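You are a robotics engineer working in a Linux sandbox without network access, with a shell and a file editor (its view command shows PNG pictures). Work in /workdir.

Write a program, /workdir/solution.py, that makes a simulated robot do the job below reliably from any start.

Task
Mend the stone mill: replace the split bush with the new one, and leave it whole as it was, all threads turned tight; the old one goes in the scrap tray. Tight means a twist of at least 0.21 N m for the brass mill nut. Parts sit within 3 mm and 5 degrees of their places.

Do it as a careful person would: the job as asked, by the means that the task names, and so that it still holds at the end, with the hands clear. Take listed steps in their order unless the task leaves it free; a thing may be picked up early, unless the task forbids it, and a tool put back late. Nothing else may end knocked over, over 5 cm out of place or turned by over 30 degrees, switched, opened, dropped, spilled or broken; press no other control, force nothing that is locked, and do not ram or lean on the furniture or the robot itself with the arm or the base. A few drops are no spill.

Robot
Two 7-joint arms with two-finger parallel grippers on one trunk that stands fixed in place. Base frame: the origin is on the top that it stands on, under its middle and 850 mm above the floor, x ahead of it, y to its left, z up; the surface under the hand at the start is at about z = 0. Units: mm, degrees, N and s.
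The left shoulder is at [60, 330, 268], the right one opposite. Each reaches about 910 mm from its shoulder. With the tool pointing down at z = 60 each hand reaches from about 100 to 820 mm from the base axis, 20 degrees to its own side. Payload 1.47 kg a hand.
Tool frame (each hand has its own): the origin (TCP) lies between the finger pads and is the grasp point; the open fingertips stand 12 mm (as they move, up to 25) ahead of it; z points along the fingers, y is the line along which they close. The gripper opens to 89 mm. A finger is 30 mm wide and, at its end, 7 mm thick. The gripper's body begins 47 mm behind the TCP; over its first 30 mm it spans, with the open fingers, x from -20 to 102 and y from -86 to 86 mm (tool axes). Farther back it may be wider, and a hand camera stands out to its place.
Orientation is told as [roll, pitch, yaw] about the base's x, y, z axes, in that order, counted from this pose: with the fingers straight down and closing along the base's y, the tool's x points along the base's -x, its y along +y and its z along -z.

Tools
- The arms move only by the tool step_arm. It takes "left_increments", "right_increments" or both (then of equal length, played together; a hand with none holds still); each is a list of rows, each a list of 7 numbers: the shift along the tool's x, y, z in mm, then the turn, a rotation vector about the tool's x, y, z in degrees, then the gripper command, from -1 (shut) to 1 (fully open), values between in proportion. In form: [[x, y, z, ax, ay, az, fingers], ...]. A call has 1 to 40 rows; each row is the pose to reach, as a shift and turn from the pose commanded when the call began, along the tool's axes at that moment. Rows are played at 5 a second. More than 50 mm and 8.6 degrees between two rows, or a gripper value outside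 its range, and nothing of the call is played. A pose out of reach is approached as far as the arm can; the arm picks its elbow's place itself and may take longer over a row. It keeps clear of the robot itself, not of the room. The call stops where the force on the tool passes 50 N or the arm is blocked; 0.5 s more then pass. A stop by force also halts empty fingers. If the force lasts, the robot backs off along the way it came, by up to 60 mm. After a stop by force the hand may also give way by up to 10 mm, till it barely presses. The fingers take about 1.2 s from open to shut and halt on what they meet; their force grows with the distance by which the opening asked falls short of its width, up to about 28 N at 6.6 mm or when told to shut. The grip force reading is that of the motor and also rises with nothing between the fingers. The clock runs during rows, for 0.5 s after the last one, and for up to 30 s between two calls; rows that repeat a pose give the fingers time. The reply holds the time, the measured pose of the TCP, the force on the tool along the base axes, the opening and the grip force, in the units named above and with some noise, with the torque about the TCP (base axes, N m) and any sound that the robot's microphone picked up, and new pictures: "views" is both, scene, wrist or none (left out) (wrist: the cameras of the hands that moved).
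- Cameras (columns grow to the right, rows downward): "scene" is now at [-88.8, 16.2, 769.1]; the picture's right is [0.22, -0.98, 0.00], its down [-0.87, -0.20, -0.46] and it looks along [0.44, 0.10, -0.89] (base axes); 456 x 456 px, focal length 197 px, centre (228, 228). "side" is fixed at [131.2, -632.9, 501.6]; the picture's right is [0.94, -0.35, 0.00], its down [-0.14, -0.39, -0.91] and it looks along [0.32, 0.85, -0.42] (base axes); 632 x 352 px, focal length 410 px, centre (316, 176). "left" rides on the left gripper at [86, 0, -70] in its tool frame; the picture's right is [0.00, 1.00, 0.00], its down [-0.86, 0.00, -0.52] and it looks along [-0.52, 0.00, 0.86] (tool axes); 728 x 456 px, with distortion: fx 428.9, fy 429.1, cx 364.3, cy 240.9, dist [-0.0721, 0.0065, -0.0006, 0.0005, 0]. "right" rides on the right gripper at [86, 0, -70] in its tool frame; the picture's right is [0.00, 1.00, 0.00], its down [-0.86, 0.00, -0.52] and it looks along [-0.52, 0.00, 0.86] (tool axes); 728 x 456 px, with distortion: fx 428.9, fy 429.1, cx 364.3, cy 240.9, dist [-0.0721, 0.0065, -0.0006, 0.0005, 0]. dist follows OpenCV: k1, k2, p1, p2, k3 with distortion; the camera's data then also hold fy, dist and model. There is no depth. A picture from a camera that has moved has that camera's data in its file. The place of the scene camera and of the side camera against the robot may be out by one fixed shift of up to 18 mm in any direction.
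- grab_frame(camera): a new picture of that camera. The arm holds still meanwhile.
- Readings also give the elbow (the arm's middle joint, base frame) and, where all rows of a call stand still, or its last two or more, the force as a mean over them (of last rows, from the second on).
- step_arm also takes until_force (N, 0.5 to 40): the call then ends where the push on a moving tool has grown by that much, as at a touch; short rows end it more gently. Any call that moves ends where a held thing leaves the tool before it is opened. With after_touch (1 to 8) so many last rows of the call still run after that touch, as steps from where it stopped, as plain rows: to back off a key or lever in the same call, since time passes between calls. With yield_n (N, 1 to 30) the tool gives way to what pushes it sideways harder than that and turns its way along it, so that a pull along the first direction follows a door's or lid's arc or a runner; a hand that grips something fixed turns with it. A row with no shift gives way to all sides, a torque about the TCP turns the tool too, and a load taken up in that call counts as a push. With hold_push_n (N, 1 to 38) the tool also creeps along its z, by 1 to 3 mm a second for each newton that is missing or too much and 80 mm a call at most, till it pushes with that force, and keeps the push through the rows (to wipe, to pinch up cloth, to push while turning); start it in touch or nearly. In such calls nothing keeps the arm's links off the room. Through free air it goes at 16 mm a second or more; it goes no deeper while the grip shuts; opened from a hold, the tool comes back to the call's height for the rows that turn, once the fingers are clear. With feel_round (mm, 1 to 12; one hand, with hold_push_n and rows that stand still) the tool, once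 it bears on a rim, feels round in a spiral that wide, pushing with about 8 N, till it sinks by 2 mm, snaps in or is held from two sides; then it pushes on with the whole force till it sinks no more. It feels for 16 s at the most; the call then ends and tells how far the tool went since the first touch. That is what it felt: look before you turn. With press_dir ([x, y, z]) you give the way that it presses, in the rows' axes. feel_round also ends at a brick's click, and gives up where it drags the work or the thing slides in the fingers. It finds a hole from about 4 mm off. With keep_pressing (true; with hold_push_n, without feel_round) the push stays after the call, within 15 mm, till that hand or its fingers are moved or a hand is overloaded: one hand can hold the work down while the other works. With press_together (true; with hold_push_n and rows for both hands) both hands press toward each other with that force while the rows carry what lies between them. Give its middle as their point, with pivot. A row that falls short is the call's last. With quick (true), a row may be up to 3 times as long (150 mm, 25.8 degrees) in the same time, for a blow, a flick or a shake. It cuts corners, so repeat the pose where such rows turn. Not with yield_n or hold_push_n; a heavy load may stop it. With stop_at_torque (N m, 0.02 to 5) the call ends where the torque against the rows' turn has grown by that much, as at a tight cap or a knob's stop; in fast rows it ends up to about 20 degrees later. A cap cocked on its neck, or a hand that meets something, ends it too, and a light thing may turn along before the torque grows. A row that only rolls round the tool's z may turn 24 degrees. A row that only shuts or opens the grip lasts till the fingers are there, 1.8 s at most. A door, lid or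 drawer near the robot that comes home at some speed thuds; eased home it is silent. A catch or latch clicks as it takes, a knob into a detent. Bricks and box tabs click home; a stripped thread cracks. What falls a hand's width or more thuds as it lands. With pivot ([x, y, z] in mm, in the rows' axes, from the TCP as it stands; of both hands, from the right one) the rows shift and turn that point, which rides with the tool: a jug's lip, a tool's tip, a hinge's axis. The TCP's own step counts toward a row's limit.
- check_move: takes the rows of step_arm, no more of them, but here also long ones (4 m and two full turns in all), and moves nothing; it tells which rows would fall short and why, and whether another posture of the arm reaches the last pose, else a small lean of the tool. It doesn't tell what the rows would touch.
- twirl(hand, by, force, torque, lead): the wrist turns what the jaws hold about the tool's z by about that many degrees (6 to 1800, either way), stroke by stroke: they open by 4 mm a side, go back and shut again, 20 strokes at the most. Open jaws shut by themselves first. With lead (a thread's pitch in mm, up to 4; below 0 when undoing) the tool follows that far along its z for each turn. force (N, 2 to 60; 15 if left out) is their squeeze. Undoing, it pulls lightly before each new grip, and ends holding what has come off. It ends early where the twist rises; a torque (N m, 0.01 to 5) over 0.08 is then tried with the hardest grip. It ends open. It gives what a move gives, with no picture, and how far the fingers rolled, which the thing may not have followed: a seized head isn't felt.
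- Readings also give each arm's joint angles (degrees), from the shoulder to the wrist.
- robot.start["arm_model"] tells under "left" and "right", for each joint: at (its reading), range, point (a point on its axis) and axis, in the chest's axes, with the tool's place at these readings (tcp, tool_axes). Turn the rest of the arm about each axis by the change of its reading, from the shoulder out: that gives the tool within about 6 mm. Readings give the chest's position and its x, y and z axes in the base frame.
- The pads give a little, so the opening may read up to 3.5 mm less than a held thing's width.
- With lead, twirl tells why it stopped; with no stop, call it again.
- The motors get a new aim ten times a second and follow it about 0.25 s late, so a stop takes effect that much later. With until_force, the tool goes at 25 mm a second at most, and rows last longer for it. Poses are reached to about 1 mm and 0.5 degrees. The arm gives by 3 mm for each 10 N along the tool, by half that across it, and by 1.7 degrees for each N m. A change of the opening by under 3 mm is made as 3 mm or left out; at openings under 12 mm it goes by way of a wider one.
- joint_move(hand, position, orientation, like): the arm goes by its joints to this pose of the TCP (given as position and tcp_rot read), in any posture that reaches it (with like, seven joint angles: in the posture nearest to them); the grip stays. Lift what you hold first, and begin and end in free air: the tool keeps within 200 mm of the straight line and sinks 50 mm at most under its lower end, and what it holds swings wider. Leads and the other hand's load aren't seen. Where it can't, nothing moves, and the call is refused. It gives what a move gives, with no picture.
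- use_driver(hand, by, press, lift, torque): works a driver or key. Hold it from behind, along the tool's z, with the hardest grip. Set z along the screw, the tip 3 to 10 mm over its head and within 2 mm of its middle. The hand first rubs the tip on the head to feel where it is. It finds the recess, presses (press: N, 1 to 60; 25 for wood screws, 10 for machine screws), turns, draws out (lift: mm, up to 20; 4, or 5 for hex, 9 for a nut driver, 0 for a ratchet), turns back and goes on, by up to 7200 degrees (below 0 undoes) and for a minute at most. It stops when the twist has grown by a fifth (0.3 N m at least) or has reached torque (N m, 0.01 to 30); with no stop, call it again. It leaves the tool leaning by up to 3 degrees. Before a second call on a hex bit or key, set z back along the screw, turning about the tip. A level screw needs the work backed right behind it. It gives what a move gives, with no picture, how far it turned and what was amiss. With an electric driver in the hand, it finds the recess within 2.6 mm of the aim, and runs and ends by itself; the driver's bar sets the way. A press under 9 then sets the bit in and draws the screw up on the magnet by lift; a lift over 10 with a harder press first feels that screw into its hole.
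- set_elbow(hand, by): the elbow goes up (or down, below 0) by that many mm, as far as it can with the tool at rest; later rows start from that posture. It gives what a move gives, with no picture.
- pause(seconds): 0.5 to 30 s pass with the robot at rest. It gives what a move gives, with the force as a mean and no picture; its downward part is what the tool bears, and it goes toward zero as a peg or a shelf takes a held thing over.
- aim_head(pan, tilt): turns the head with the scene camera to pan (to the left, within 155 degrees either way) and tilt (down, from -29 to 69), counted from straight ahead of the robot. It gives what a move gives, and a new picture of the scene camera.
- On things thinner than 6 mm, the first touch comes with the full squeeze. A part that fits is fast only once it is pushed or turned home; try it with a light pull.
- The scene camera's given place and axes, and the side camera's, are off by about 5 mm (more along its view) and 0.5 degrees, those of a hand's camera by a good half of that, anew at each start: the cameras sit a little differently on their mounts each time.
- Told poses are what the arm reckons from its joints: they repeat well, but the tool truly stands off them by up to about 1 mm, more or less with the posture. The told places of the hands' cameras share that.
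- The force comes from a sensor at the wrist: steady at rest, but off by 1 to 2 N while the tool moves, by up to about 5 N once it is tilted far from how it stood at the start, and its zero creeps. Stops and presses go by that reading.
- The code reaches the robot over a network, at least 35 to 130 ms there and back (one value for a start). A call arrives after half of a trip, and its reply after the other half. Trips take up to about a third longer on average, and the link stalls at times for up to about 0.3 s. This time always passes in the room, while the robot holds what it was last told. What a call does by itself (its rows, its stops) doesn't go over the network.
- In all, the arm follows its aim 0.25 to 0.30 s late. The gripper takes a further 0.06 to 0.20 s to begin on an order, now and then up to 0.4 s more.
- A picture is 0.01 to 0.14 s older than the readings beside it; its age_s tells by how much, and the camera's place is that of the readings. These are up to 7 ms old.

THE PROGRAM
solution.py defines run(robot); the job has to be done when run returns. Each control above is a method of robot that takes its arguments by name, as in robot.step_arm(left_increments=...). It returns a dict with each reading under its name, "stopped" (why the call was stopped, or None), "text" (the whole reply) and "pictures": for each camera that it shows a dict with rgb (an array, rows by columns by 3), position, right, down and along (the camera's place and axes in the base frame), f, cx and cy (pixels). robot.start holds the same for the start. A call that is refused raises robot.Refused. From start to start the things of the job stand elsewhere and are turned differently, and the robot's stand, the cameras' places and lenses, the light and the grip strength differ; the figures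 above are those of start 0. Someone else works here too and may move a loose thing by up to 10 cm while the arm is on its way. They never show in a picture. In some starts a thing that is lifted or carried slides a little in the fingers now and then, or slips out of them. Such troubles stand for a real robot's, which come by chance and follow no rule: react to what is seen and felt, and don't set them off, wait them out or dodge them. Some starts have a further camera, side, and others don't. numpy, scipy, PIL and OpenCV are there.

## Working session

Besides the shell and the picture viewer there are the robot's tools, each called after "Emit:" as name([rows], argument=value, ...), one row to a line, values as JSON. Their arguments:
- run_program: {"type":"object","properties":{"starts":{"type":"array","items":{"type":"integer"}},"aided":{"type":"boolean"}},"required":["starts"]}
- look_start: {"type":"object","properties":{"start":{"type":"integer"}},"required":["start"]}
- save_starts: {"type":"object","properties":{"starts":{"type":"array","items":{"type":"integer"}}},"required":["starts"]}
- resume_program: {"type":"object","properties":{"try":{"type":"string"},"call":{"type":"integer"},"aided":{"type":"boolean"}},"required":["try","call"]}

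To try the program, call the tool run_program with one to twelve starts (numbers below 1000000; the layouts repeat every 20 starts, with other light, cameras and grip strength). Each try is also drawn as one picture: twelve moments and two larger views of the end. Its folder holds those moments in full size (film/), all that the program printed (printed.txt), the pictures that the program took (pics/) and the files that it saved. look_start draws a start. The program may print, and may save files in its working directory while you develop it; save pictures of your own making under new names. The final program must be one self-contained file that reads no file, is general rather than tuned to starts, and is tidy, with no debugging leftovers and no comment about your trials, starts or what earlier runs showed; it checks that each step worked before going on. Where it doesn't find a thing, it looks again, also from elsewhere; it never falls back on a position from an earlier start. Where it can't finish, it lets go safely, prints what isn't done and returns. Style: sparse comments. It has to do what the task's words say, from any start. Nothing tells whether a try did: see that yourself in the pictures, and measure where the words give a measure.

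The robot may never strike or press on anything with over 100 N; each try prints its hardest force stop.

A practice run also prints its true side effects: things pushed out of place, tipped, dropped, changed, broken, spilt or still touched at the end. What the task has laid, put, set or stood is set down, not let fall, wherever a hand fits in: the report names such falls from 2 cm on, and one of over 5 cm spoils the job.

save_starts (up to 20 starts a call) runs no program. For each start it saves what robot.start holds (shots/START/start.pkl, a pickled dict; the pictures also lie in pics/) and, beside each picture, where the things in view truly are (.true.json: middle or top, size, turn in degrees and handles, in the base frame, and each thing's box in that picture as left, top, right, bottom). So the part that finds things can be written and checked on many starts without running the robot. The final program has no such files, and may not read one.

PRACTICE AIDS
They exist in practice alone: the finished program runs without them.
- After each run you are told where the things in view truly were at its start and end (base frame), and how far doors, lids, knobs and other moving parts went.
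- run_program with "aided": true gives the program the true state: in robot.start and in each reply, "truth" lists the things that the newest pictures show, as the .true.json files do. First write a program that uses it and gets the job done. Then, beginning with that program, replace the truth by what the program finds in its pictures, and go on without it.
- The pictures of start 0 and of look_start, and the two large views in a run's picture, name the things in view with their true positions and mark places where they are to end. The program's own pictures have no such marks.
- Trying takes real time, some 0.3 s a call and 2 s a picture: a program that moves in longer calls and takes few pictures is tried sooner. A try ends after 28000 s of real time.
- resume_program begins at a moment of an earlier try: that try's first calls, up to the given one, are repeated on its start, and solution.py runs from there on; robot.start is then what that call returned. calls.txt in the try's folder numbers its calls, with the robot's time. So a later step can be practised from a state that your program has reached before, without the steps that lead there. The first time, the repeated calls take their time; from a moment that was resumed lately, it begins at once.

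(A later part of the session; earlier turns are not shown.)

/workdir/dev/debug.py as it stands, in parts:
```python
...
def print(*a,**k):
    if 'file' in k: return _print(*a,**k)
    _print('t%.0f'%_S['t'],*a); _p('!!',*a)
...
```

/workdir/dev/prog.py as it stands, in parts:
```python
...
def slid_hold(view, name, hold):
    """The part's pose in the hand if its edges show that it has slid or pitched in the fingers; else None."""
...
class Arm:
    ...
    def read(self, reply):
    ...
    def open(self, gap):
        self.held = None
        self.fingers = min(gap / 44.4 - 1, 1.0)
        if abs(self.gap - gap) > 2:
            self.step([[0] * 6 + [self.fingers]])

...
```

View /workdir/runs/014_start65/film.png

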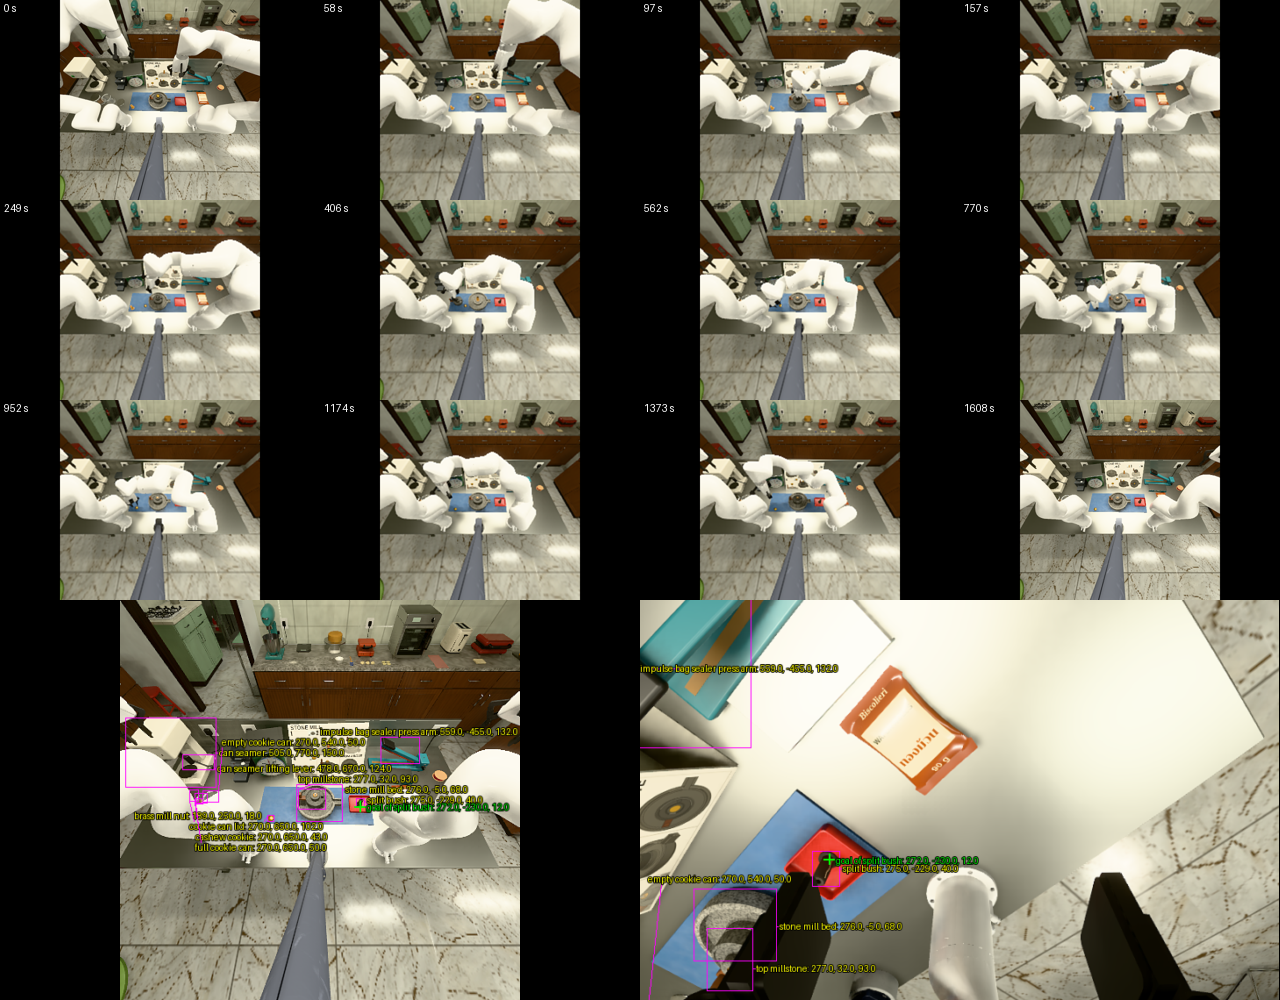

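```bash
cd /workdir && cat > dev/z5.py <<'E'
import re,glob,numpy as np
for f in sorted(glob.glob('runs/01[0124]_*/log.txt')):
    rows=[];trouble=False;pre=[];low=[]
    last={}
    for l in open(f):
        if l.startswith('!! Try') or 'INJECTED' in l: trouble=True
        m=re.match(r'\s+#\d+ t(\d+) ([lr]) (\S+) .*?\[(\S+) (\S+) (\S+)\] \[.*q3,7 (\S+) (\S+)',l)
        if m:
            x,y,z=map(float,m.group(4,5,6)); s=1 if m[2]=='r' else -1
            r=(np.hypot(x-60,y-330*s),abs(float(m[7])),m[3],m[2]); rows.append(r)
            if not trouble: pre.append(r)
            if m[3].endswith('perch') and m[2] in last and last[m[2]]<380: low.append(int(last[m[2]]))
            last[m[2]]=z
    a=min(pre); b=max(pre,key=lambda r:r[1]); c=min(rows); d=max(rows,key=lambda r:r[1])
    print(f[5:17].ljust(13),'calm: near %.0f %s %-22s swivel %.0f %-22s'%(a[0],a[3],a[2][:22],b[1],b[2][:22]),'| all: near %.0f swivel %.0f'%(c[0],d[1]),'low',low,'blocked',open(f).read().count('arm was blocked'))
E
python3 dev/z5.py
```

```text
010_start10/  calm: near 255 r take_off_nut/put_aside swivel 83 slide_on/follow        | all: near 255 swivel 83 low [] blocked 0
010_start12/  calm: near 251 l locate/search/open     swivel 48 fit_nut/<genexpr>/run_ | all: near 251 swivel 48 low [] blocked 0
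010_start13/  calm: near 346 r over_spindle/pick/grip swivel 44 find_board/rest/perch/ | all: near 346 swivel 44 low [] blocked 0
010_start14/  calm: near 246 r put_aside/carry/travel swivel 31 set_up_camera/travel/f | all: near 246 swivel 37 low [] blocked 0
010_start15/  calm: near 257 r put_aside/set_down/rel swivel 61 slide_on/feel_for_hole | all: near 257 swivel 61 low [] blocked 0
010_start16/  calm: near 311 r put_aside/carry/travel swivel 55 scrap_old_bush/set_dow | all: near 311 swivel 55 low [] blocked 0
010_start17/  calm: near 285 r put_aside/carry/travel swivel 83 slide_on/feel_for_hole | all: near 285 swivel 83 low [] blocked 0
010_start18/  calm: near 228 r take_off_nut/put_aside swivel 81 slide_on/feel_for_hole | all: near 228 swivel 81 low [] blocked 0
010_start19/  calm: near 229 r put_aside/carry/travel swivel 39 find_board/rest/perch/ | all: near 227 swivel 44 low [] blocked 0
010_start9/l  calm: near 209 r pick/approach/travel/f swivel 60 over_spindle/pick/grip | all: near 209 swivel 60 low [] blocked 0
011_start20/  calm: near 316 r carry/travel/_follow/f swivel 33 rest/perch/_follow/fol | all: near 195 swivel 136 low [] blocked 0
011_start21/  calm: near 283 r set_up_camera/travel/_ swivel 40 rest/perch/_follow/fol | all: near 243 swivel 114 low [] blocked 0
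011_start22/  calm: near 259 r put_aside/set_down/_fo swivel 40 rest/perch/_follow/fol | all: near 259 swivel 86 low [] blocked 0
011_start23/  calm: near 217 r put_aside/set_down/_fo swivel 28 set_up_camera/travel/_ | all: near 216 swivel 30 low [] blocked 0
011_start24/  calm: near 262 r carry/travel/_follow/f swivel 42 rest/perch/_follow/fol | all: near 213 swivel 73 low [] blocked 0
011_start25/  calm: near 274 r clear_away/pick/approa swivel 30 take_off_nut/unscrew/r | all: near 273 swivel 37 low [] blocked 0
011_start26/  calm: near 268 r carry/travel/_follow/f swivel 82 pick/grip/_follow/foll | all: near 268 swivel 82 low [] blocked 0
011_start27/  calm: near 301 r pick/lift/_follow/foll swivel 82 slide_on/_follow/follo | all: near 301 swivel 82 low [] blocked 0
011_start28/  calm: near 327 r carry/travel/_follow/f swivel 43 take_off_nut/unscrew/r | all: near 260 swivel 43 low [] blocked 0
011_start29/  calm: near 212 r carry/travel/_follow/f swivel 29 set_up_camera/travel/_ | all: near 212 swivel 166 low [270, 271, 241] blocked 0
011_start30/  calm: near 265 r put_aside/set_down/_fo swivel 25 take_off_nut/unscrew/r | all: near 263 swivel 79 low [] blocked 0
011_start31/  calm: near 344 l set_up_camera/travel/_ swivel 30 take_off_nut/unscrew/r | all: near 310 swivel 30 low [] blocked 0
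012_start40/  calm: near 277 r carry/travel/_follow/f swivel 27 set_up_camera/travel/_ | all: near 208 swivel 27 low [] blocked 0
012_start41/  calm: near 286 r set_up_camera/travel/_ swivel 38 take_off_nut/unscrew/r | all: near 240 swivel 57 low [301, 300, 300] blocked 0
012_start42/  calm: near 307 r carry/travel/_follow/f swivel 36 take_off_nut/unscrew/r | all: near 213 swivel 58 low [] blocked 0
012_start43/  calm: near 317 r carry/travel/_follow/f swivel 30 set_up_camera/travel/_ | all: near 291 swivel 30 low [] blocked 0
012_start44/  calm: near 257 r put_aside/set_down/_fo swivel 29 unscrew/grip/shut_on/s | all: near 211 swivel 40 low [] blocked 0
012_start45/  calm: near 331 r carry/travel/_follow/f swivel 32 take_off_nut/unscrew/r | all: near 198 swivel 159 low [305] blocked 0
012_start46/  calm: near 276 r set_down/release/_foll swivel 83 pick/grip/_follow/foll | all: near 188 swivel 83 low [178] blocked 0
012_start47/  calm: near 300 r clear_away/pick/approa swivel 75 pick/grip/_follow/foll | all: near 181 swivel 81 low [] blocked 0
012_start48/  calm: near 333 l set_up_camera/travel/_ swivel 33 unscrew/grip/_follow/f | all: near 271 swivel 39 low [] blocked 0
012_start49/  calm: near 210 r carry/travel/_follow/f swivel 27 set_up_camera/travel/_ | all: near 210 swivel 27 low [232] blocked 0
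012_start50/  calm: near 269 r carry/travel/_follow/f swivel 30 take_off_nut/unscrew/r | all: near 161 swivel 81 low [] blocked 0
012_start51/  calm: near 347 l locate/search/open     swivel 41 rest/perch/_follow/fol | all: near 250 swivel 86 low [] blocked 0
014_start121  calm: near 185 r put_aside/set_down/_fo swivel 64 pick/grip/_follow/foll | all: near 185 swivel 64 low [] blocked 0
014_start60/  calm: near 276 r carry/travel/_follow/f swivel 29 set_up_camera/travel/_ | all: near 144 swivel 65 low [] blocked 0
014_start63/  calm: near 219 r pick/lift/_follow/foll swivel 30 set_up_camera/travel/_ | all: near 219 swivel 142 low [] blocked 0
014_start64/  calm: near 289 r carry/travel/_follow/f swivel 29 take_off_nut/unscrew/r | all: near 182 swivel 86 low [] blocked 0
014_start65/  calm: near 247 r carry/travel/_follow/f swivel 32 take_off_nut/unscrew/r | all: near 142 swivel 92 low [151] blocked 10
014_start66/  calm: near 247 r carry/travel/_follow/f swivel 33 set_up_camera/travel/_ | all: near 159 swivel 142 low [331] blocked 0
014_start67/  calm: near 365 r carry/travel/_follow/f swivel 27 take_off_nut/unscrew/r | all: near 159 swivel 97 low [] blocked 2
014_start68/  calm: near 331 l set_up_camera/travel/_ swivel 43 take_off_nut/unscrew/r | all: near 169 swivel 109 low [] blocked 0
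014_start69/  calm: near 211 r carry/travel/_follow/f swivel 27 rest/perch/_follow/fol | all: near 183 swivel 84 low [] blocked 0
014_start70/  calm: near 253 r put_aside/set_down/_fo swivel 25 take_off_nut/unscrew/r | all: near 166 swivel 82 low [] blocked 0
014_start71/  calm: near 343 l set_up_camera/travel/_ swivel 32 take_off_nut/unscrew/r | all: near 237 swivel 90 low [] blocked 0
014_start72/  calm: near 257 l locate/search/open     swivel 49 unscrew/grip/_follow/f | all: near 230 swivel 149 low [] blocked 1
```

```bash
cd /workdir && cat > dev/sm.sh <<'E'
#!/bin/sh
# summary of a run's log between two times: sm.sh RUN t0 t1
awk -v a=$2 -v b=$3 '{ if (match($0,/#[0-9]+ t[0-9]+/)) { split(substr($0,RSTART,RLENGTH),q," t"); t=q[2]+0 } if (t>=a && t<=b) print }' runs/$1/log.txt | grep "!!\|> grasp\|TRUE\|levelled\|> see\|SLID\|== STEP\|stopped in\|slid_hold.*seen \[" | awk '!/TRUE/{for(k in l)print l[k]; delete l; print; next}{l[$2]=$0}' | sed 's/stops so far: //; s/; the commanded.*//; s/the force on the tool changed by as much as was asked/touch/; s/np\.//; s/^ *//' | cut -c1-${4:-170}
E
chmod +x dev/sm.sh; dev/sm.sh 014_start66 195 720
```

```text
TRUE nut [248 171 155] yaw 104.0 tilt 0 foot 145.0
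!! Trying again: the right hand fell short
TRUE nut [249 173 156] yaw 102.0 tilt 0 foot 146.0
#145 t226 r recover/_follow/follow until=5 [249.8 172.8 84.4] [-0.2 0.0 -36.3] F [0.5 0.0 0.8] Tz -0.01 gap 30.0 q3,7 13 -69 stopped in row 25 (right hand): touch
TRUE nut [254 162 52] yaw 50.0 tilt 84 foot 32.0
> levelled [259.7 154.7 53.2] h72 t81.1
> levelled [247.8 169.9 54.3] h53 t93.4
> grasp right nut None lean None
> grasp right nut None lean None
!! Trying again: the right hand cannot get at the nut
> levelled [248.4 170.6 51.2] h41 t92.4
> levelled [248.5 170.5 51.0] h60 t92.2
> levelled [249.0 170.1 54.3] h-177 t95.8
> grasp left nut None lean None
> grasp left nut None lean None
> grasp left stone [286.9 98.4 120.0] h87 t180.0 lean (0, False_)
> see stone True [288.1 98.8 60.0] h87 t0.0
TRUE stone [288 117 95] yaw -93.0 tilt 0 foot 62.0
#213 t400 l pick/lift/_follow/follow until=12 [288.4 98.5 161.4] [0.0 0.0 -93.0] F [-0.1 -0.6 0.1] Tz -0.02 gap 35.6 q3,7 37 115 stopped in row 8 (left hand): the held th
TRUE stone [287 116 93] yaw -92.0 tilt 0 foot 60.0
TRUE old [286 98 88] yaw -92.0 tilt 0 foot 60.0
SLID stone [-0.8 -1.5 41.6] tilt 0
!! Trying again: the stone slipped out of the fingers
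> levelled [259.7 154.6 51.0] h36 t80.2
> levelled [259.8 154.6 51.0] h10 t80.3
> levelled [248.7 169.3 51.5] h-123 t88.4
> levelled [249.2 169.6 51.1] h-98 t86.1
> grasp left nut None lean None
> grasp left nut None lean None
> levelled [287.7 97.4 60.0] h88 t0.0
> grasp left stone [287.7 97.4 120.0] h88 t180.0 lean (0, False_)
> see stone True [288.0 99.1 60.0] h88 t0.0
TRUE stone [281 295 59] yaw -92.0 tilt 5 foot 20.0
TRUE old [287 98 88] yaw -90.0 tilt 0 foot 60.0
SLID stone [-0.4 0.2 4.0] tilt 5
TRUE stone [283 295 46] yaw -92.0 tilt 5 foot 7.0
#310 t597 l put_aside/set_down/_follow/follow until=6.0 [282.7 278.9 69.5] [0.0 0.3 -91.7] F [-0.5 -0.3 -6.0] Tz -0.01 gap 48.0 q3,7 8 97 stopped in row 6 (left hand): to
TRUE stone [283 295 41] yaw -92.0 tilt 0 foot 8.0
SLID stone [0.3 0.4 -2.2] tilt 0
> see stone True [283.7 276.4 8.0] h88 t0.0
> levelled [248.4 170.4 48.7] h2 t84.5
> levelled [248.7 170.1 50.0] h-74 t84.8
> grasp left nut None lean None
> grasp left nut [258.6 155.0 67.7] h120 t165.0 lean (70, False_)
> see nut True [249.4 169.7 50.0] h-74 t84.8
TRUE nut [254 162 75] yaw 48.0 tilt 84 foot 54.0
!! Trying again: the nut cannot be brought to its place
#378 t694 l recover/_follow/follow until=5 [258.5 155.3 67.4] [-0.3 15.2 -60.0] F [-0.4 -0.8 0.7] Tz -0.03 gap 29.2 q3,7 55 153 stopped in row 8 (left hand): touch
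TRUE nut [254 162 52] yaw 49.0 tilt 84 foot 32.0
> levelled [248.0 170.1 50.9] h-108 t85.9
```

```bash
cd /workdir && n=$(grep -n "fell short" runs/014_start66/log.txt | head -1| cut -d: -f1); sed -n "$((n-14)),$((n+16))p" runs/014_start66/log.txt | cut -c1-330; grep "^1[34][0-9] " runs/014_start66/calls.txt | tr '\n' ';'; echo; for r in runs/01[0124]_*; do echo -n "$(basename $r) "; grep -m1 "take_off_nut/put_aside\|put_aside/set_down/release/open" $r/log.txt | grep -o "\[[^]]*\]" | head -1 | tr '\n' ' '; grep "put_aside/set_down/release/open" $r/log.txt | head -2 | grep -o "open  \[[^]]*\]" | tr '\n' ' '; grep -m1 "TRUE bed" $r/log.txt | cut -c9-32; done
```

```text
   #134 t209 r take_off_nut/unscrew/roll  [286.9 98.6 151.8] [0.0 -0.1 17.7] F [-0.2 0.2 0.3] Tz 0.01 gap 30.0 q3,7 18 -133 
        TRUE nut [287 99 133] yaw 156.0 tilt 0 foot 123.0
   #135 t210 r take_off_nut/unscrew/nut_holds  [287.0 98.4 154.7] [0.0 -0.1 17.5] F [0.0 -0.1 -0.5] Tz 0.0 gap 30.0 q3,7 18 -133 
        TRUE nut [287 98 136] yaw 156.0 tilt 0 foot 126.0
   #136 t211 r take_off_nut/unscrew/nut_holds  [286.9 98.3 156.3] [0.0 -0.1 17.5] F [-0.1 0.1 -0.2] Tz 0.0 gap 30.0 q3,7 18 -133 
        TRUE nut [287 98 138] yaw 156.0 tilt 0 foot 128.0
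   #137 t212 r unscrew/lift/_follow/follow  [286.6 98.1 160.2] [0.0 -0.1 17.5] F [0.2 0.0 -0.3] Tz 0.0 gap 30.0 q3,7 18 -133 
        TRUE nut [287 98 141] yaw 156.0 tilt 0 foot 132.0
   #138 t214 r unscrew/lift/_follow/follow until=12 [287.2 99.0 177.1] [0.0 -0.1 17.5] F [0.2 -0.2 -0.2] Tz 0.0 gap 30.0 q3,7 18 -134 
        TRUE nut [287 99 159] yaw 156.0 tilt 0 foot 149.0
   #139 check every row is in reach
PLAN 6 [('new bush', 'on', 30), ('nut', 'on', 80)]
   #140 t218 r carry/travel/_follow/follow  [248.5 171.0 173.3] [-0.2 0.0 -34.4] F [-0.2 -0.1 -0.2] Tz 0.0 gap 30.0 q3,7 17 -72 
        TRUE nut [248 171 155] yaw 104.0 tilt 0 foot 145.0
!! Trying again: the right hand fell short
   #141 check right hand would fall short: row 1, 2, 3 (row 1: the arm would meet the other arm; short by 100.0 mm and 40.0 
   #142 check right hand would fall short: row 1, 2, 3 (row 1: the arm would meet the other arm; short by 101.0 mm and 4.0 d
   #143 check every row is in reach
   #144 t220 r carry/travel/_follow/follow  [249.0 173.0 174.7] [-0.2 0.0 -36.3] F [0.6 -0.2 -0.3] Tz 0.0 gap 30.0 q3,7 17 -70 
        TRUE nut [249 173 156] yaw 102.0 tilt 0 foot 146.0
   #145 t226 r recover/_follow/follow until=5 [249.8 172.8 84.4] [-0.2 0.0 -36.3] F [0.5 0.0 0.8] Tz -0.01 gap 30.0 q3,7 13 -69 stopped in row 25 (right hand): the force on the tool changed by as much as was asked; the commanded pose now lies on the row's line, as far along as the tool got
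        TRUE nut [249 172 66] yaw 102.0 tilt 1 foot 56.0
   #146 t227 r _attempt/recover/open  [249.8 172.8 84.3] [-0.2 0.0 -36.3] F [0.4 0.1 0.2] Tz 0.0 gap 46.0 q3,7 13 -69 
        TRUE nut [254 162 52] yaw 50.0 tilt 84 foot 32.0
   #147 t228 r recover/_follow/follow  [248.6 173.1 139.4] [-0.2 0.0 -36.3] F [0.0 -0.3 0.1] Tz 0.0 gap 46.0 q3,7 15 -70 
   #148 t230 r take_off_nut/locate/search/open  [249.7 173.1 139.4] [-0.2 0.0 -36.3] F [0.0 0.0 0.4] Tz 0.0 gap 85.2 q3,7 14 -70 
   #149 check every row is in reach
   #150 t233 r views_round/travel/_follow/follow  [263.5 210.2 240.2] [0.0 0.1 -110.5] F [0.1 0.0 0.3] Tz 0.0 gap 85.2 q3,7 7 2 
   #151 PIC v019 right locate/search/look_over/views_round/look
   #152 check every row is in reach
   #153 t238 r views_round/travel/_follow/follow  [284.2 152.1 240.1] [-0.1 0.0 149.2] F [-0.1 -0.1 0.3] Tz 0.0 gap 85.2 q3,7 -3 95 
130 199.6 s step_arm;131 200.8 s step_arm;132 204.0 s step_arm;133 205.5 s step_arm;134 208.7 s step_arm;135 209.9 s step_arm;136 211.2 s step_arm;137 212.4 s step_arm;138 214.1 s step_arm;139 215.2 s check_move;140 217.6 s step_arm;141 218.7 s check_move;142 218.8 s check_move;143 219.0 s check_move;144 220.0 s step_arm;145 225.6 s step_arm;146 226.8 s step_arm;147 228.5 s step_arm;148 229.9 s step_arm;149 230.0 s check_move;
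010_start10 open  [244.0 153.3 35.9] open  [312.1 210.3 67.5] TRUE bed [260 -10 68] ya
010_start12 open  [281.3 -6.5 35.9] open  [320.2 76.5 67.5] TRUE bed [261 -168 68] y
010_start13 open  [353.8 143.7 35.9] open  [407.7 208.2 67.6] TRUE bed [350 -18 68] ya
010_start14 [196.7 -7.5 36.3] open  [196.7 -7.5 36.3] open  [317.2 279.0 69.1] TRUE bed [287 90 68] yaw
010_start15 open  [267.7 178.8 36.5] open  [337.0 213.6 68.2] TRUE bed [280 16 68] yaw
010_start16 open  [236.4 73.3 36.6] open  [341.5 104.7 67.8] TRUE bed [268 -84 68] ya
010_start17 open  [223.4 94.9 36.1] open  [326.0 132.3 71.4] TRUE bed [267 -60 68] ya
010_start18 open  [203.2 152.0 35.8] open  [305.4 194.6 69.5] TRUE bed [255 1 68] yaw 
010_start19 open  [241.4 190.7 36.5] open  [304.1 231.6 68.0] TRUE bed [240 27 68] yaw
010_start9 open  [242.4 225.4 35.8] open  [368.0 280.5 66.8] TRUE bed [318 81 68] yaw
011_start20 [313.3 140.4 174.5] open  [244.9 231.0 37.1] open  [387.0 291.9 67.2] TRUE bed [335 96 68] yaw
011_start21 TRUE bed [250 70 68] yaw
011_start22 open  [269.5 178.0 35.5] open  [322.4 239.4 69.0] TRUE bed [265 15 68] yaw
011_start23 open  [247.7 220.7 36.3] open  [379.9 254.9 69.6] TRUE bed [305 69 68] yaw
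011_start24 open  [240.5 131.4 36.4] open  [292.4 207.4 68.1] TRUE bed [246 -30 68] ya
011_start25 open  [274.6 159.1 36.0] open  [336.1 202.6 68.1] TRUE bed [276 -4 68] yaw
011_start26 open  [204.9 -21.1 35.9] open  [321.5 267.1 69.7] TRUE bed [286 82 68] yaw
011_start27 open  [301.5 133.9 35.3] open  [340.0 217.5 67.7] TRUE bed [285 -30 68] ya
011_start28 [251.2 64.4 173.8] TRUE bed [262 -54 68] ya
011_start29 open  [244.4 223.8 36.2] open  [370.1 277.0 68.1] TRUE bed [318 81 68] yaw
011_start30 open  [258.3 154.5 35.7] open  [309.8 220.4 67.9] TRUE bed [260 -10 68] ya
011_start31 [259.7 5.3 174.6] TRUE bed [254 -29 68] ya
012_start40 [288.2 173.1 173.7] open  [343.9 294.4 67.8] open  [244.5 222.5 36.6] TRUE bed [335 96 68] yaw
012_start41 [211.4 29.5 155.5] open  [168.7 -32.0 36.0] open  [300.7 244.7 67.2] TRUE bed [250 70 68] yaw
012_start42 [314.1 157.8 142.7] open  [244.3 221.8 68.1] TRUE bed [265 15 68] yaw
012_start43 open  [213.6 -26.1 36.6] open  [367.8 248.0 67.8] TRUE bed [305 69 68] yaw
012_start44 open  [240.2 133.4 36.4] open  [292.1 217.9 67.5] TRUE bed [246 -30 68] ya
012_start45 [264.4 177.5 38.0] open  [264.4 177.5 38.0] open  [334.3 170.4 37.3] TRUE bed [276 -4 68] yaw
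012_start46 open  [205.1 -19.7 36.1] open  [330.1 268.9 69.7] TRUE bed [286 82 68] yaw
012_start47 open  [286.0 132.2 36.4] open  [349.8 184.2 68.6] TRUE bed [285 -30 68] ya
012_start48 [281.5 19.4 176.1] open  [334.1 90.6 35.7] open  [257.6 143.0 67.6] TRUE bed [262 -54 68] ya
012_start49 open  [241.5 223.6 36.1] open  [367.0 278.3 67.7] TRUE bed [318 81 68] yaw
012_start50 [245.8 112.9 144.8] open  [164.6 192.6 29.8] open  [306.9 194.9 68.0] TRUE bed [260 -10 68] ya
012_start51 [246.2 3.7 178.2] open  [199.2 122.0 34.6] open  [299.8 168.0 67.6] TRUE bed [254 -29 68] ya
014_start121 open  [170.4 -34.8 35.6] open  [230.6 257.4 67.1] TRUE bed [250 70 68] yaw
014_start60 [287.1 172.5 173.0] open  [320.2 292.9 67.6] open  [392.6 360.8 44.2] TRUE bed [335 96 68] yaw
014_start63 open  [251.8 222.7 35.7] open  [319.9 256.9 67.7] TRUE bed [305 69 68] yaw
014_start64 [207.9 196.7 36.5] open  [207.9 196.7 36.5] open  [177.8 135.8 36.4] TRUE bed [246 -30 68] ya
014_start65 open  [227.1 148.3 36.2] open  [281.6 231.4 68.2] TRUE bed [276 -4 68] yaw
014_start66 [282.9 278.8 69.5] open  [282.9 278.8 69.5] open  [208.6 -36.1 37.2] TRUE bed [286 82 68] yaw
014_start67 [286.9 133.0 36.1] open  [286.9 133.0 36.1] open  [279.0 208.0 67.1] TRUE bed [285 -30 68] ya
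014_start68 [256.0 22.5 176.7] open  [221.3 170.6 35.4] open  [235.4 210.7 35.6] TRUE bed [262 -54 68] ya
014_start69 open  [244.3 226.4 35.7] open  [306.5 268.2 68.0] TRUE bed [318 81 68] yaw
014_start70 open  [239.6 151.6 36.1] open  [262.9 240.5 71.1] TRUE bed [260 -10 68] ya
014_start71 [254.6 5.7 177.7] open  [233.7 167.9 67.5] open  [178.1 -143.6 36.7] TRUE bed [254 -29 68] ya
014_start72 [257.4 -82.2 175.2] open  [211.6 -5.2 36.3] open  [223.5 59.2 36.5] TRUE bed [261 -168 68] y
```

```bash
cd /workdir && for r in 66 67 72; do for n in $(grep -n "cannot be brought" runs/014_start$r/log.txt | cut -d: -f1); do echo "--- $r line $n"; sed -n "$((n-75)),$((n+3))p" runs/014_start$r/log.txt | sed -n '/> grasp.*\[/,$p' | grep -v "TRUE\|settle\|PIC\|spot_in" | sed 's/right hand would fall short//; s/left hand would fall short//' | awk '/check/{c++; if(c>4) next} !/check/{if(c>4) print "      ...",c,"checks"; c=0} {print}' | cut -c1-170; done; done
```

```text
--- 66 line 498
  > grasp left nut [258.6 155.0 67.7] h120 t165.0 lean (70, np.False_)
   #357 t669 l clear_away/pick/approach/open  [249.1 170.0 430.3] [0.1 -0.1 139.7] F [-0.3 -0.6 -0.2] Tz -0.02 gap 42.0 q3,7 -0 0 
   #358 t674 l approach/travel/_follow/follow  [265.8 142.9 120.6] [0.3 14.9 -59.9] F [-0.2 -0.8 0.3] Tz -0.05 gap 42.0 q3,7 50 150 
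  > see nut True [249.4 169.7 50.0] h-74 t84.8
   #363 t681 l pick/grip/_follow/follow until=5 [258.5 155.5 67.4] [0.2 15.0 -59.9] F [0.1 -1.0 0.1] Tz -0.04 gap 42.0 q3,7 55 153 
   #367 t686 l pick/grip/shut_on/shut  [259.0 155.4 67.4] [-0.3 15.3 -60.0] F [-0.5 -0.3 0.7] Tz -0.04 gap 29.2 q3,7 55 153 
   #368 t687 l pick/lift/_follow/follow  [259.0 155.4 70.2] [-0.2 15.2 -60.0] F [-0.4 -0.7 -0.8] Tz -0.05 gap 29.2 q3,7 54 153 
   #369 t689 l pick/lift/_follow/follow until=12 [258.6 155.2 90.0] [-0.2 15.2 -60.0] F [0.0 -0.6 -0.8] Tz -0.04 gap 29.2 q3,7 52 151 
   #370 check : row 5, 6, 7, 8 (row 5: the arm would meet the robot's body; short by 10.0 mm and 1
   #371 check : row 5, 6, 7, 8, 9 (row 5: joint 2, 7 at its end (1 is at the shoulder); short by 1
   #372 check : row 5, 6, 7, 8, 9 (row 5: joint 2, 7 at its end (1 is at the shoulder); short by 1
   #373 check : row 5, 6, 7, 8, 9, 10 (row 5: joint 7 at its end (1 is at the shoulder); short by 
!! Trying again: the nut cannot be brought to its place
   #374 check : row 5, 6, 7, 8 (row 5: the arm would meet the robot's body; short by 10.0 mm and 1
   #375 check : row 5, 6, 7, 8, 9 (row 5: joint 2, 7 at its end (1 is at the shoulder); short by 1
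   #376 check : row 5, 6, 7, 8, 9 (row 5: joint 2, 7 at its end (1 is at the shoulder); short by 1
--- 66 line 1931
  > grasp left nut [185.3 -46.7 38.0] h154 t153.1 lean (-150, np.False_)
   #1516 t1932 l clear_away/pick/approach/open  [187.1 -47.9 429.7] [0.2 0.0 108.5] F [-1.0 -0.8 -0.7] Tz -0.01 gap 42.4 q3,7 0 -0 
   #1517 t1936 l approach/travel/_follow/follow  [164.3 -35.4 87.3] [0.4 -26.9 -26.3] F [-2.8 -1.0 -1.4] Tz 0.16 gap 42.4 q3,7 1 -77 
  > see nut True [187.7 -47.4 26.9] h-100 t176.9
   #1520 t1941 l pick/grip/_follow/follow until=5 [186.3 -46.6 37.6] [0.3 -26.9 -26.2] F [-2.7 -0.8 -1.4] Tz 0.15 gap 42.4 q3,7 -1 -62 
   #1521 t1943 l pick/grip/shut_on/shut  [186.2 -46.5 37.6] [0.4 -26.9 -26.2] F [-2.6 -1.1 -1.5] Tz 0.16 gap 30.0 q3,7 -1 -62 
   #1522 t1944 l pick/lift/_follow/follow  [186.4 -46.1 40.4] [0.4 -26.9 -26.3] F [-2.6 -1.2 -2.2] Tz 0.17 gap 30.0 q3,7 -0 -63 
   #1523 t1946 l pick/lift/_follow/follow until=12 [185.9 -46.4 59.7] [0.3 -26.9 -26.2] F [-2.3 -1.2 -2.5] Tz 0.16 gap 27.6 q3,7 0 -70 
        SLID nut [4.1 0.0 11.7] tilt 180
   #1524 check : row 4, 5, 6, 7 (row 4: the arm would meet the robot's body; short by 6.0 mm and 34
   #1525 check : row 3, 4, 5, 6, 7 (row 3: the arm would meet the robot's body; short by 1.0 mm and
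   #1526 check : row 5, 6, 7 (row 5: the arm would meet the robot's body; short by 7.0 mm and 301.0
   #1527 check : row 5, 6, 7, 8 (row 5: joint 7 at its end (1 is at the shoulder); short by 1.0 mm 
      ... 6 checks
!! Trying again: the nut cannot be brought to its place
   #1530 check : row 4, 5, 6, 7 (row 4: the arm would meet the robot's body; short by 6.0 mm and 34
   #1531 check : row 3, 4, 5, 6, 7 (row 3: the arm would meet the robot's body; short by 1.0 mm and
   #1532 check : row 5, 6, 7 (row 5: the arm would meet the robot's body; short by 7.0 mm and 301.0
--- 67 line 1071
  > grasp right nut [249.4 267.6 37.0] h-42 t165.0 lean (-165, np.False_)
   #773 t918 r clear_away/pick/approach/open  [280.2 208.7 127.2] [-0.2 0.3 117.6] F [0.2 -0.5 -1.2] Tz 0.01 gap 41.4 q3,7 9 134 hardest press of base, trunk or arm so fa
   #774 t920 r approach/travel/_follow/follow  [260.6 258.4 90.7] [-0.1 -14.9 138.0] F [0.2 -0.4 -1.2] Tz 0.0 gap 41.4 q3,7 19 106 hardest press of base, trunk or arm so 
  > see nut True [248.4 269.0 27.1] h176 t179.6
   #779 t926 r pick/grip/_follow/follow until=5 [249.1 268.2 37.4] [-0.1 -14.8 138.0] F [0.2 -0.6 -1.1] Tz 0.01 gap 41.4 q3,7 18 107 hardest press of base, trunk or arm s
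   #780 t928 r pick/grip/shut_on/shut  [249.1 268.3 37.6] [-0.1 -14.9 138.0] F [0.0 -0.8 -1.2] Tz 0.0 gap 29.6 q3,7 18 107 hardest press of base, trunk or arm so far: 56 
   #781 t929 r pick/lift/_follow/follow  [248.9 269.4 39.9] [-0.1 -14.9 138.0] F [0.2 -0.7 -2.1] Tz 0.0 gap 29.6 q3,7 18 107 hardest press of base, trunk or arm so far: 5
   #782 t930 r pick/lift/_follow/follow until=12 [249.3 267.0 60.0] [-0.1 -14.9 138.0] F [0.1 -0.1 -2.2] Tz -0.01 gap 29.6 q3,7 18 107 hardest press of base, trunk or arm
   #783 check : row 5 (row 5: the arm would meet the robot's body; short by 47.0 mm and 0.0 degre
   #784 check : row 5 (row 5: the arm would meet the robot's body; short by 7.0 mm and 0.0 degree
   #785 check : row 2, 3, 4, 5 (row 2: the arm would meet the other arm; short by 17.0 mm and 30.
   #786 check : row 2, 3, 4, 5 (row 2: the arm would meet the other arm; short by 17.0 mm and 31.
      ... 8 checks
!! Trying again: the nut cannot be brought to its place
   #791 check : row 5 (row 5: the arm would meet the robot's body; short by 47.0 mm and 0.0 degre
   #792 check : row 5 (row 5: the arm would meet the robot's body; short by 7.0 mm and 0.0 degree
   #793 check : row 2, 3, 4, 5 (row 2: the arm would meet the other arm; short by 17.0 mm and 30.
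--- 72 line 503
  > grasp right nut [223.7 59.2 36.3] h66 t180.0 lean (180, np.False_)
   #337 t435 r clear_away/pick/approach/open  [249.6 -1.8 127.4] [-0.1 0.1 112.5] F [0.0 -0.4 0.2] Tz 0.0 gap 41.9 q3,7 -53 140 
   #338 t440 r approach/travel/_follow/follow  [223.3 59.0 91.8] [-0.2 0.0 -114.3] F [-0.2 -0.7 0.3] Tz -0.01 gap 41.9 q3,7 -63 -7 
  > see nut True [223.8 58.7 27.3] h-179 t178.9
   #340 t444 r pick/grip/_follow/follow until=5 [224.5 59.1 36.2] [-0.1 0.0 -113.9] F [-0.1 -0.6 0.3] Tz 0.0 gap 41.9 q3,7 -50 -20 
   #342 t446 r pick/grip/shut_on/shut  [223.4 58.9 36.2] [-0.1 0.0 -113.9] F [-0.2 -0.4 0.3] Tz -0.01 gap 29.7 q3,7 -50 -19 
   #343 t447 r pick/lift/_follow/follow  [223.5 58.4 39.3] [-0.1 0.0 -113.9] F [-0.2 -0.6 -0.6] Tz 0.0 gap 29.7 q3,7 -51 -19 
   #344 t449 r pick/lift/_follow/follow until=12 [223.3 59.6 58.2] [-0.1 0.0 -113.9] F [0.0 -0.5 -0.6] Tz -0.02 gap 29.7 q3,7 -56 -16 
   #345 check every row is in reach
   #346 t452 r carry/travel/_follow/follow  [238.8 28.4 59.8] [0.3 0.2 -164.9] F [-0.1 -0.6 -0.5] Tz 0.0 gap 29.7 q3,7 -71 29 
   #348 t454 r put_aside/set_down/_follow/follow until=4.0 [237.7 29.4 45.2] [-0.2 0.2 -165.3] F [0.1 -0.7 -0.4] Tz 0.0 gap 29.7 q3,7 -65 26 
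   #349 t456 r put_aside/set_down/_follow/follow until=2.5 [238.0 29.6 36.1] [-0.3 -0.2 -165.3] F [0.1 -0.5 0.6] Tz 0.0 gap 29.7 q3,7 -62 24 stopped in row 7 (right hand)
   #350 t457 r put_aside/set_down/release/open  [238.0 29.5 36.0] [-0.3 -0.2 -165.3] F [0.0 -0.6 0.2] Tz 0.0 gap 41.9 q3,7 -62 24 
   #351 t458 r set_down/release/_follow/follow  [238.1 29.0 91.3] [-0.3 -0.3 -165.3] F [0.0 -0.4 0.0] Tz -0.01 gap 41.9 q3,7 -88 36 
   #352 t460 r clear_away/locate/search/open  [238.2 29.1 91.4] [-0.3 -0.3 -165.2] F [-0.1 -0.4 0.0] Tz -0.01 gap 84.8 q3,7 -88 36 
   #353 check every row is in reach
   #354 t462 r views_round/travel/_follow/follow  [255.2 65.7 239.8] [0.3 0.2 -116.2] F [-0.1 -0.6 -0.1] Tz -0.01 gap 84.8 q3,7 -108 -19 
   #356 check every row is in reach
   #357 t466 r views_round/travel/_follow/follow  [270.4 6.6 239.6] [0.1 0.2 143.7] F [0.0 -0.4 0.0] Tz -0.01 gap 84.8 q3,7 -115 58 
   #359 check : row 5 (row 5: the arm would meet the robot's body; short by 2.0 mm and 42.0 degre
   #360 check every row is in reach
   #361 t472 r views_round/travel/_follow/follow  [218.7 64.8 240.5] [-0.2 0.1 -61.2] F [0.1 -0.6 0.0] Tz 0.0 gap 84.8 q3,7 -110 -78 
  > pose_about nut [236.1 28.9 27.8] h-177 t166.6 mid [238.3 29.3 18.0] axis h9 n3 rating 0.88
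  > levelled [236.1 28.9 27.8] h-177 t166.6
   #363 check every row is in reach
   #364 t478 r views_round/travel/_follow/follow  [174.6 7.5 127.9] [-0.2 -0.1 18.7] F [0.1 -0.6 0.1] Tz -0.01 gap 84.8 q3,7 -107 -165 
   #366 check every row is in reach
   #367 t482 r views_round/travel/_follow/follow  [217.5 92.9 128.0] [-0.1 0.1 -71.7] F [0.0 -0.6 0.1] Tz 0.0 gap 84.8 q3,7 -91 -78 
   #369 check every row is in reach
   #370 t486 r views_round/travel/_follow/follow  [301.6 51.2 208.5] [0.0 0.0 -161.2] F [0.0 -0.6 -0.1] Tz -0.01 gap 84.8 q3,7 -104 -3 
   #372 check every row is in reach
   #373 t490 r views_round/travel/_follow/follow  [259.4 -34.7 127.9] [0.3 0.0 108.6] F [0.1 -0.6 0.1] Tz 0.0 gap 84.8 q3,7 -106 80 
  > pose_about nut [238.5 29.1 27.3] h121 t179.0 mid [238.4 29.2 17.3] axis h113 n7 rating 0.87
  > levelled [238.5 29.1 27.3] h121 t179.0
   #375 t497 r approach/perch/_follow/follow  [258.2 -35.4 430.3] [0.0 -0.2 108.7] F [0.0 -0.7 -0.1] Tz 0.0 gap 84.8 q3,7 -133 88 
   #376 t501 r take_off_nut/clear_away/pick/approach/perch  [238.0 28.4 430.2] [0.1 -0.1 -116.3] F [-0.1 -0.5 -0.1] Tz -0.01 gap 84.8 q3,7 -2 0 
   #377 check every row is in reach
   #378 check : row 7, 8, 9 (row 7: the arm would meet the robot's body; short by 5.0 mm and 7.0 
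   #379 check : row 7, 8, 9 (row 7: the arm would meet the robot's body; short by 24.0 mm and 33.
   #380 check : row 7, 8, 9 (row 7: the arm would meet the robot's body; short by 20.0 mm and 30.
      ... 5 checks
  > grasp right nut [238.8 30.0 36.7] h66 t165.0 lean (-164, np.False_)
   #382 t505 r clear_away/pick/approach/open  [238.1 28.5 430.2] [0.0 -0.2 -116.3] F [0.0 -0.6 -0.1] Tz -0.01 gap 42.9 q3,7 -2 0 
   #383 t508 r approach/travel/_follow/follow  [245.0 44.1 89.9] [0.0 -14.7 -114.1] F [0.2 -0.7 0.0] Tz -0.02 gap 42.9 q3,7 1 -1 
  > see nut True [238.8 28.9 27.3] h121 t179.0
   #386 t513 r pick/grip/_follow/follow until=5 [238.9 30.2 36.8] [0.3 -15.2 -114.2] F [0.3 -0.5 0.0] Tz -0.02 gap 42.9 q3,7 -1 -1 
   #387 t514 r pick/grip/shut_on/shut  [238.9 30.1 36.7] [0.3 -15.2 -114.2] F [0.3 -0.6 0.2] Tz -0.02 gap 30.0 q3,7 -1 -1 
   #388 t516 r pick/lift/_follow/follow  [239.0 30.2 39.3] [0.3 -15.2 -114.2] F [0.3 -0.5 -0.7] Tz -0.02 gap 30.0 q3,7 -1 -1 
   #389 t517 r pick/lift/_follow/follow until=12 [238.7 30.0 58.8] [0.3 -15.2 -114.2] F [0.2 -0.7 -0.8] Tz -0.03 gap 30.0 q3,7 -1 -1 
!! Trying again: the nut cannot be brought to its place
   #390 t521 r recover/_follow/follow until=5 [238.8 30.4 36.6] [0.3 -15.2 -114.2] F [0.0 -0.9 0.4] Tz -0.02 gap 30.0 q3,7 -0 -1 stopped in row 8 (right hand): the force 
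   #391 t522 r _attempt/recover/open  [238.8 30.4 36.5] [0.3 -15.2 -114.2] F [0.1 -0.5 0.1] Tz -0.02 gap 45.9 q3,7 -0 -1 
```

```bash
cd /workdir && echo 70; dev/sm.sh 014_start70 480 700 150; echo 71; dev/sm.sh 014_start71 960 1200 150 | head -50
```

```text
70
> see new bush True [318.6 151.0 8.0] h129 t0.0
TRUE new [260 4 160] yaw 44.0 tilt 0 foot 132.0
#325 t508 l slide_on/_follow/follow until=4.0 [260.2 4.2 175.3] [0.0 -0.2 120.0] F [-0.3 0.3 0.3] Tz 0.0 gap 20.4 q3,7 -70 44 stopped in row 4 (left h
TRUE new [260 3 156] yaw 53.0 tilt 2 foot 127.0
#326 t509 l slide_on/_follow/follow until=6.5 [260.4 3.9 175.3] [-0.1 -0.2 120.0] F [-0.4 0.5 0.4] Tz 0.0 gap 20.4 q3,7 -71 44 stopped in row 3 (left 
TRUE new [261 3 156] yaw 53.0 tilt 2 foot 127.0
TRUE stone [265 266 41] yaw -87.0 tilt 0 foot 8.0
#327 t515 l slide_on/feel_for_hole hold_=8 feel_=4 [258.0 5.6 161.5] [-0.3 0.5 120.4] F [0.5 0.8 0.8] Tz 0.0 gap 20.4 q3,7 -72 45 the left tool went s
TRUE new [259 5 142] yaw 53.0 tilt 2 foot 113.0
#328 t516 l slide_on/_follow/follow until=6.5 [257.9 5.6 161.5] [-0.3 0.4 120.5] F [-0.3 0.6 0.6] Tz 0.0 gap 20.4 q3,7 -72 45 stopped in row 3 (left h
#329 t522 l slide_on/feel_for_hole hold_=8 feel_=4 [258.0 7.0 107.6] [-0.2 1.7 120.4] F [-0.6 0.4 0.8] Tz 0.0 gap 20.4 q3,7 -80 46 the left tool went 
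TRUE new [259 6 88] yaw 53.0 tilt 0 foot 60.0
#330 t523 l slide_on/_follow/follow until=6.5 [258.2 6.5 107.6] [-0.1 1.7 120.4] F [-0.7 0.5 0.9] Tz 0.0 gap 20.4 q3,7 -80 46 stopped in row 3 (left h
TRUE new [259 5 88] yaw 53.0 tilt 0 foot 60.0
> see new bush True [260.1 4.2 60.0] h-123 t0.0
== STEP ['put the top stone back'] right 333
> grasp right stone [263.9 248.8 68.0] h93 t180.0 lean (0, False_)
> see stone True [264.1 247.2 8.0] h93 t0.0
TRUE stone [259 24 177] yaw -89.0 tilt 7 foot 136.0
SLID stone [-0.2 0.3 6.1] tilt 7
> slid_hold stone seen [-10.9 -0.0 64.4] h-0 t167.4 believed [0.7 -0.0 60.1] h-0 t179.6
TRUE stone [259 27 187] yaw -88.0 tilt 4 foot 149.0
!! Trying again: the stone has turned in the fingers
TRUE stone [194 254 66] yaw -88.0 tilt 2 foot 31.0
SLID stone [-2.3 0.6 1.2] tilt 2
TRUE stone [192 255 52] yaw -88.0 tilt 1 foot 17.0
#362 t576 r put_aside/set_down/_follow/follow until=6.0 [192.6 229.7 70.8] [0.1 12.7 -88.1] F [-0.1 0.7 -5.4] Tz 0.03 gap 48.0 q3,7 15 -13 stopped in 
TRUE stone [193 254 41] yaw -88.0 tilt 0 foot 8.0
> see stone True [191.6 235.5 8.0] h92 t0.0
!! Trying again: the stone is nowhere to be seen
> levelled [193.6 234.8 8.0] h92 t0.0
> grasp left stone [193.6 234.8 68.0] h32 t180.0 lean (0, False_)
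> see stone True [193.4 234.6 8.0] h91 t0.0
TRUE nut [216 175 18] yaw 89.0 tilt 0 foot 8.0
TRUE stone [259 24 165] yaw -88.0 tilt 0 foot 132.0
#461 t698 l slide_on/_follow/follow until=7.5 [259.9 4.8 119.7] [0.0 0.1 -148.7] F [-0.8 0.3 -5.2] Tz -0.01 gap 48.0 q3,7 -78 138 stopped in row 27 (l
71
> levelled [183.1 -137.5 8.0] h-4 t0.0
> grasp right nut [181.2 -140.2 36.2] h55 t170.0 lean (-10, False_)
> see nut True [182.7 -138.8 8.0] h-4 t0.0
TRUE nut [183 -139 26] yaw -125.0 tilt 0 foot 16.0
#547 t993 r put_aside/set_down/_follow/follow until=2.5 [181.3 -142.9 36.2] [0.0 10.0 -120.2] F [0.7 -0.1 -0.5] Tz 0.03 gap 29.6 q3,7 -82 44 stopped i
TRUE nut [183 -139 18] yaw -125.0 tilt 0 foot 8.0
> levelled [180.7 -136.4 8.2] h-11 t21.0
> levelled [183.6 -138.1 8.0] h-66 t0.0
> grasp right nut [181.9 -140.9 36.2] h59 t170.0 lean (-10, False_)
> see nut True [182.9 -139.3 8.0] h-66 t0.0
TRUE nut [182 -139 26] yaw -124.0 tilt 0 foot 16.0
#589 t1054 r put_aside/set_down/_follow/follow until=2.5 [181.2 -141.9 36.7] [0.1 9.9 -120.0] F [0.3 -0.4 -0.1] Tz 0.01 gap 29.9 q3,7 -84 44 stopped i
TRUE nut [182 -138 18] yaw -124.0 tilt 0 foot 8.0
> levelled [180.6 -135.6 8.4] h-23 t20.4
> levelled [183.3 -137.4 8.0] h-67 t0.0
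> grasp right nut [181.7 -140.3 36.2] h60 t170.0 lean (-10, False_)
> see nut True [182.8 -138.5 8.0] h-67 t0.0
TRUE nut [183 -138 26] yaw -124.0 tilt 0 foot 16.0
#630 t1116 r put_aside/set_down/_follow/follow until=2.5 [181.3 -141.0 35.9] [-0.3 9.7 -119.9] F [0.3 -0.2 0.0] Tz 0.04 gap 29.9 q3,7 -84 44 stopped i
TRUE nut [183 -138 18] yaw -125.0 tilt 0 foot 8.0
> levelled [180.4 -135.3 8.5] h-5 t22.1
> levelled [183.4 -137.2 8.0] h3 t0.0
> grasp right nut [181.8 -140.1 36.2] h60 t170.0 lean (-10, False_)
> see nut True [182.8 -138.5 8.0] h3 t0.0
TRUE nut [182 -139 26] yaw -125.0 tilt 0 foot 16.0
#673 t1180 r put_aside/set_down/_follow/follow until=2.5 [181.0 -141.9 36.3] [0.1 10.0 -120.3] F [0.5 -0.3 0.1] Tz 0.04 gap 29.9 q3,7 -83 44 stopped i
TRUE nut [182 -139 18] yaw -125.0 tilt 0 foot 8.0
!! Trying again: the nut does not stand up
> levelled [183.2 -137.7 8.0] h-37 t0.0
```

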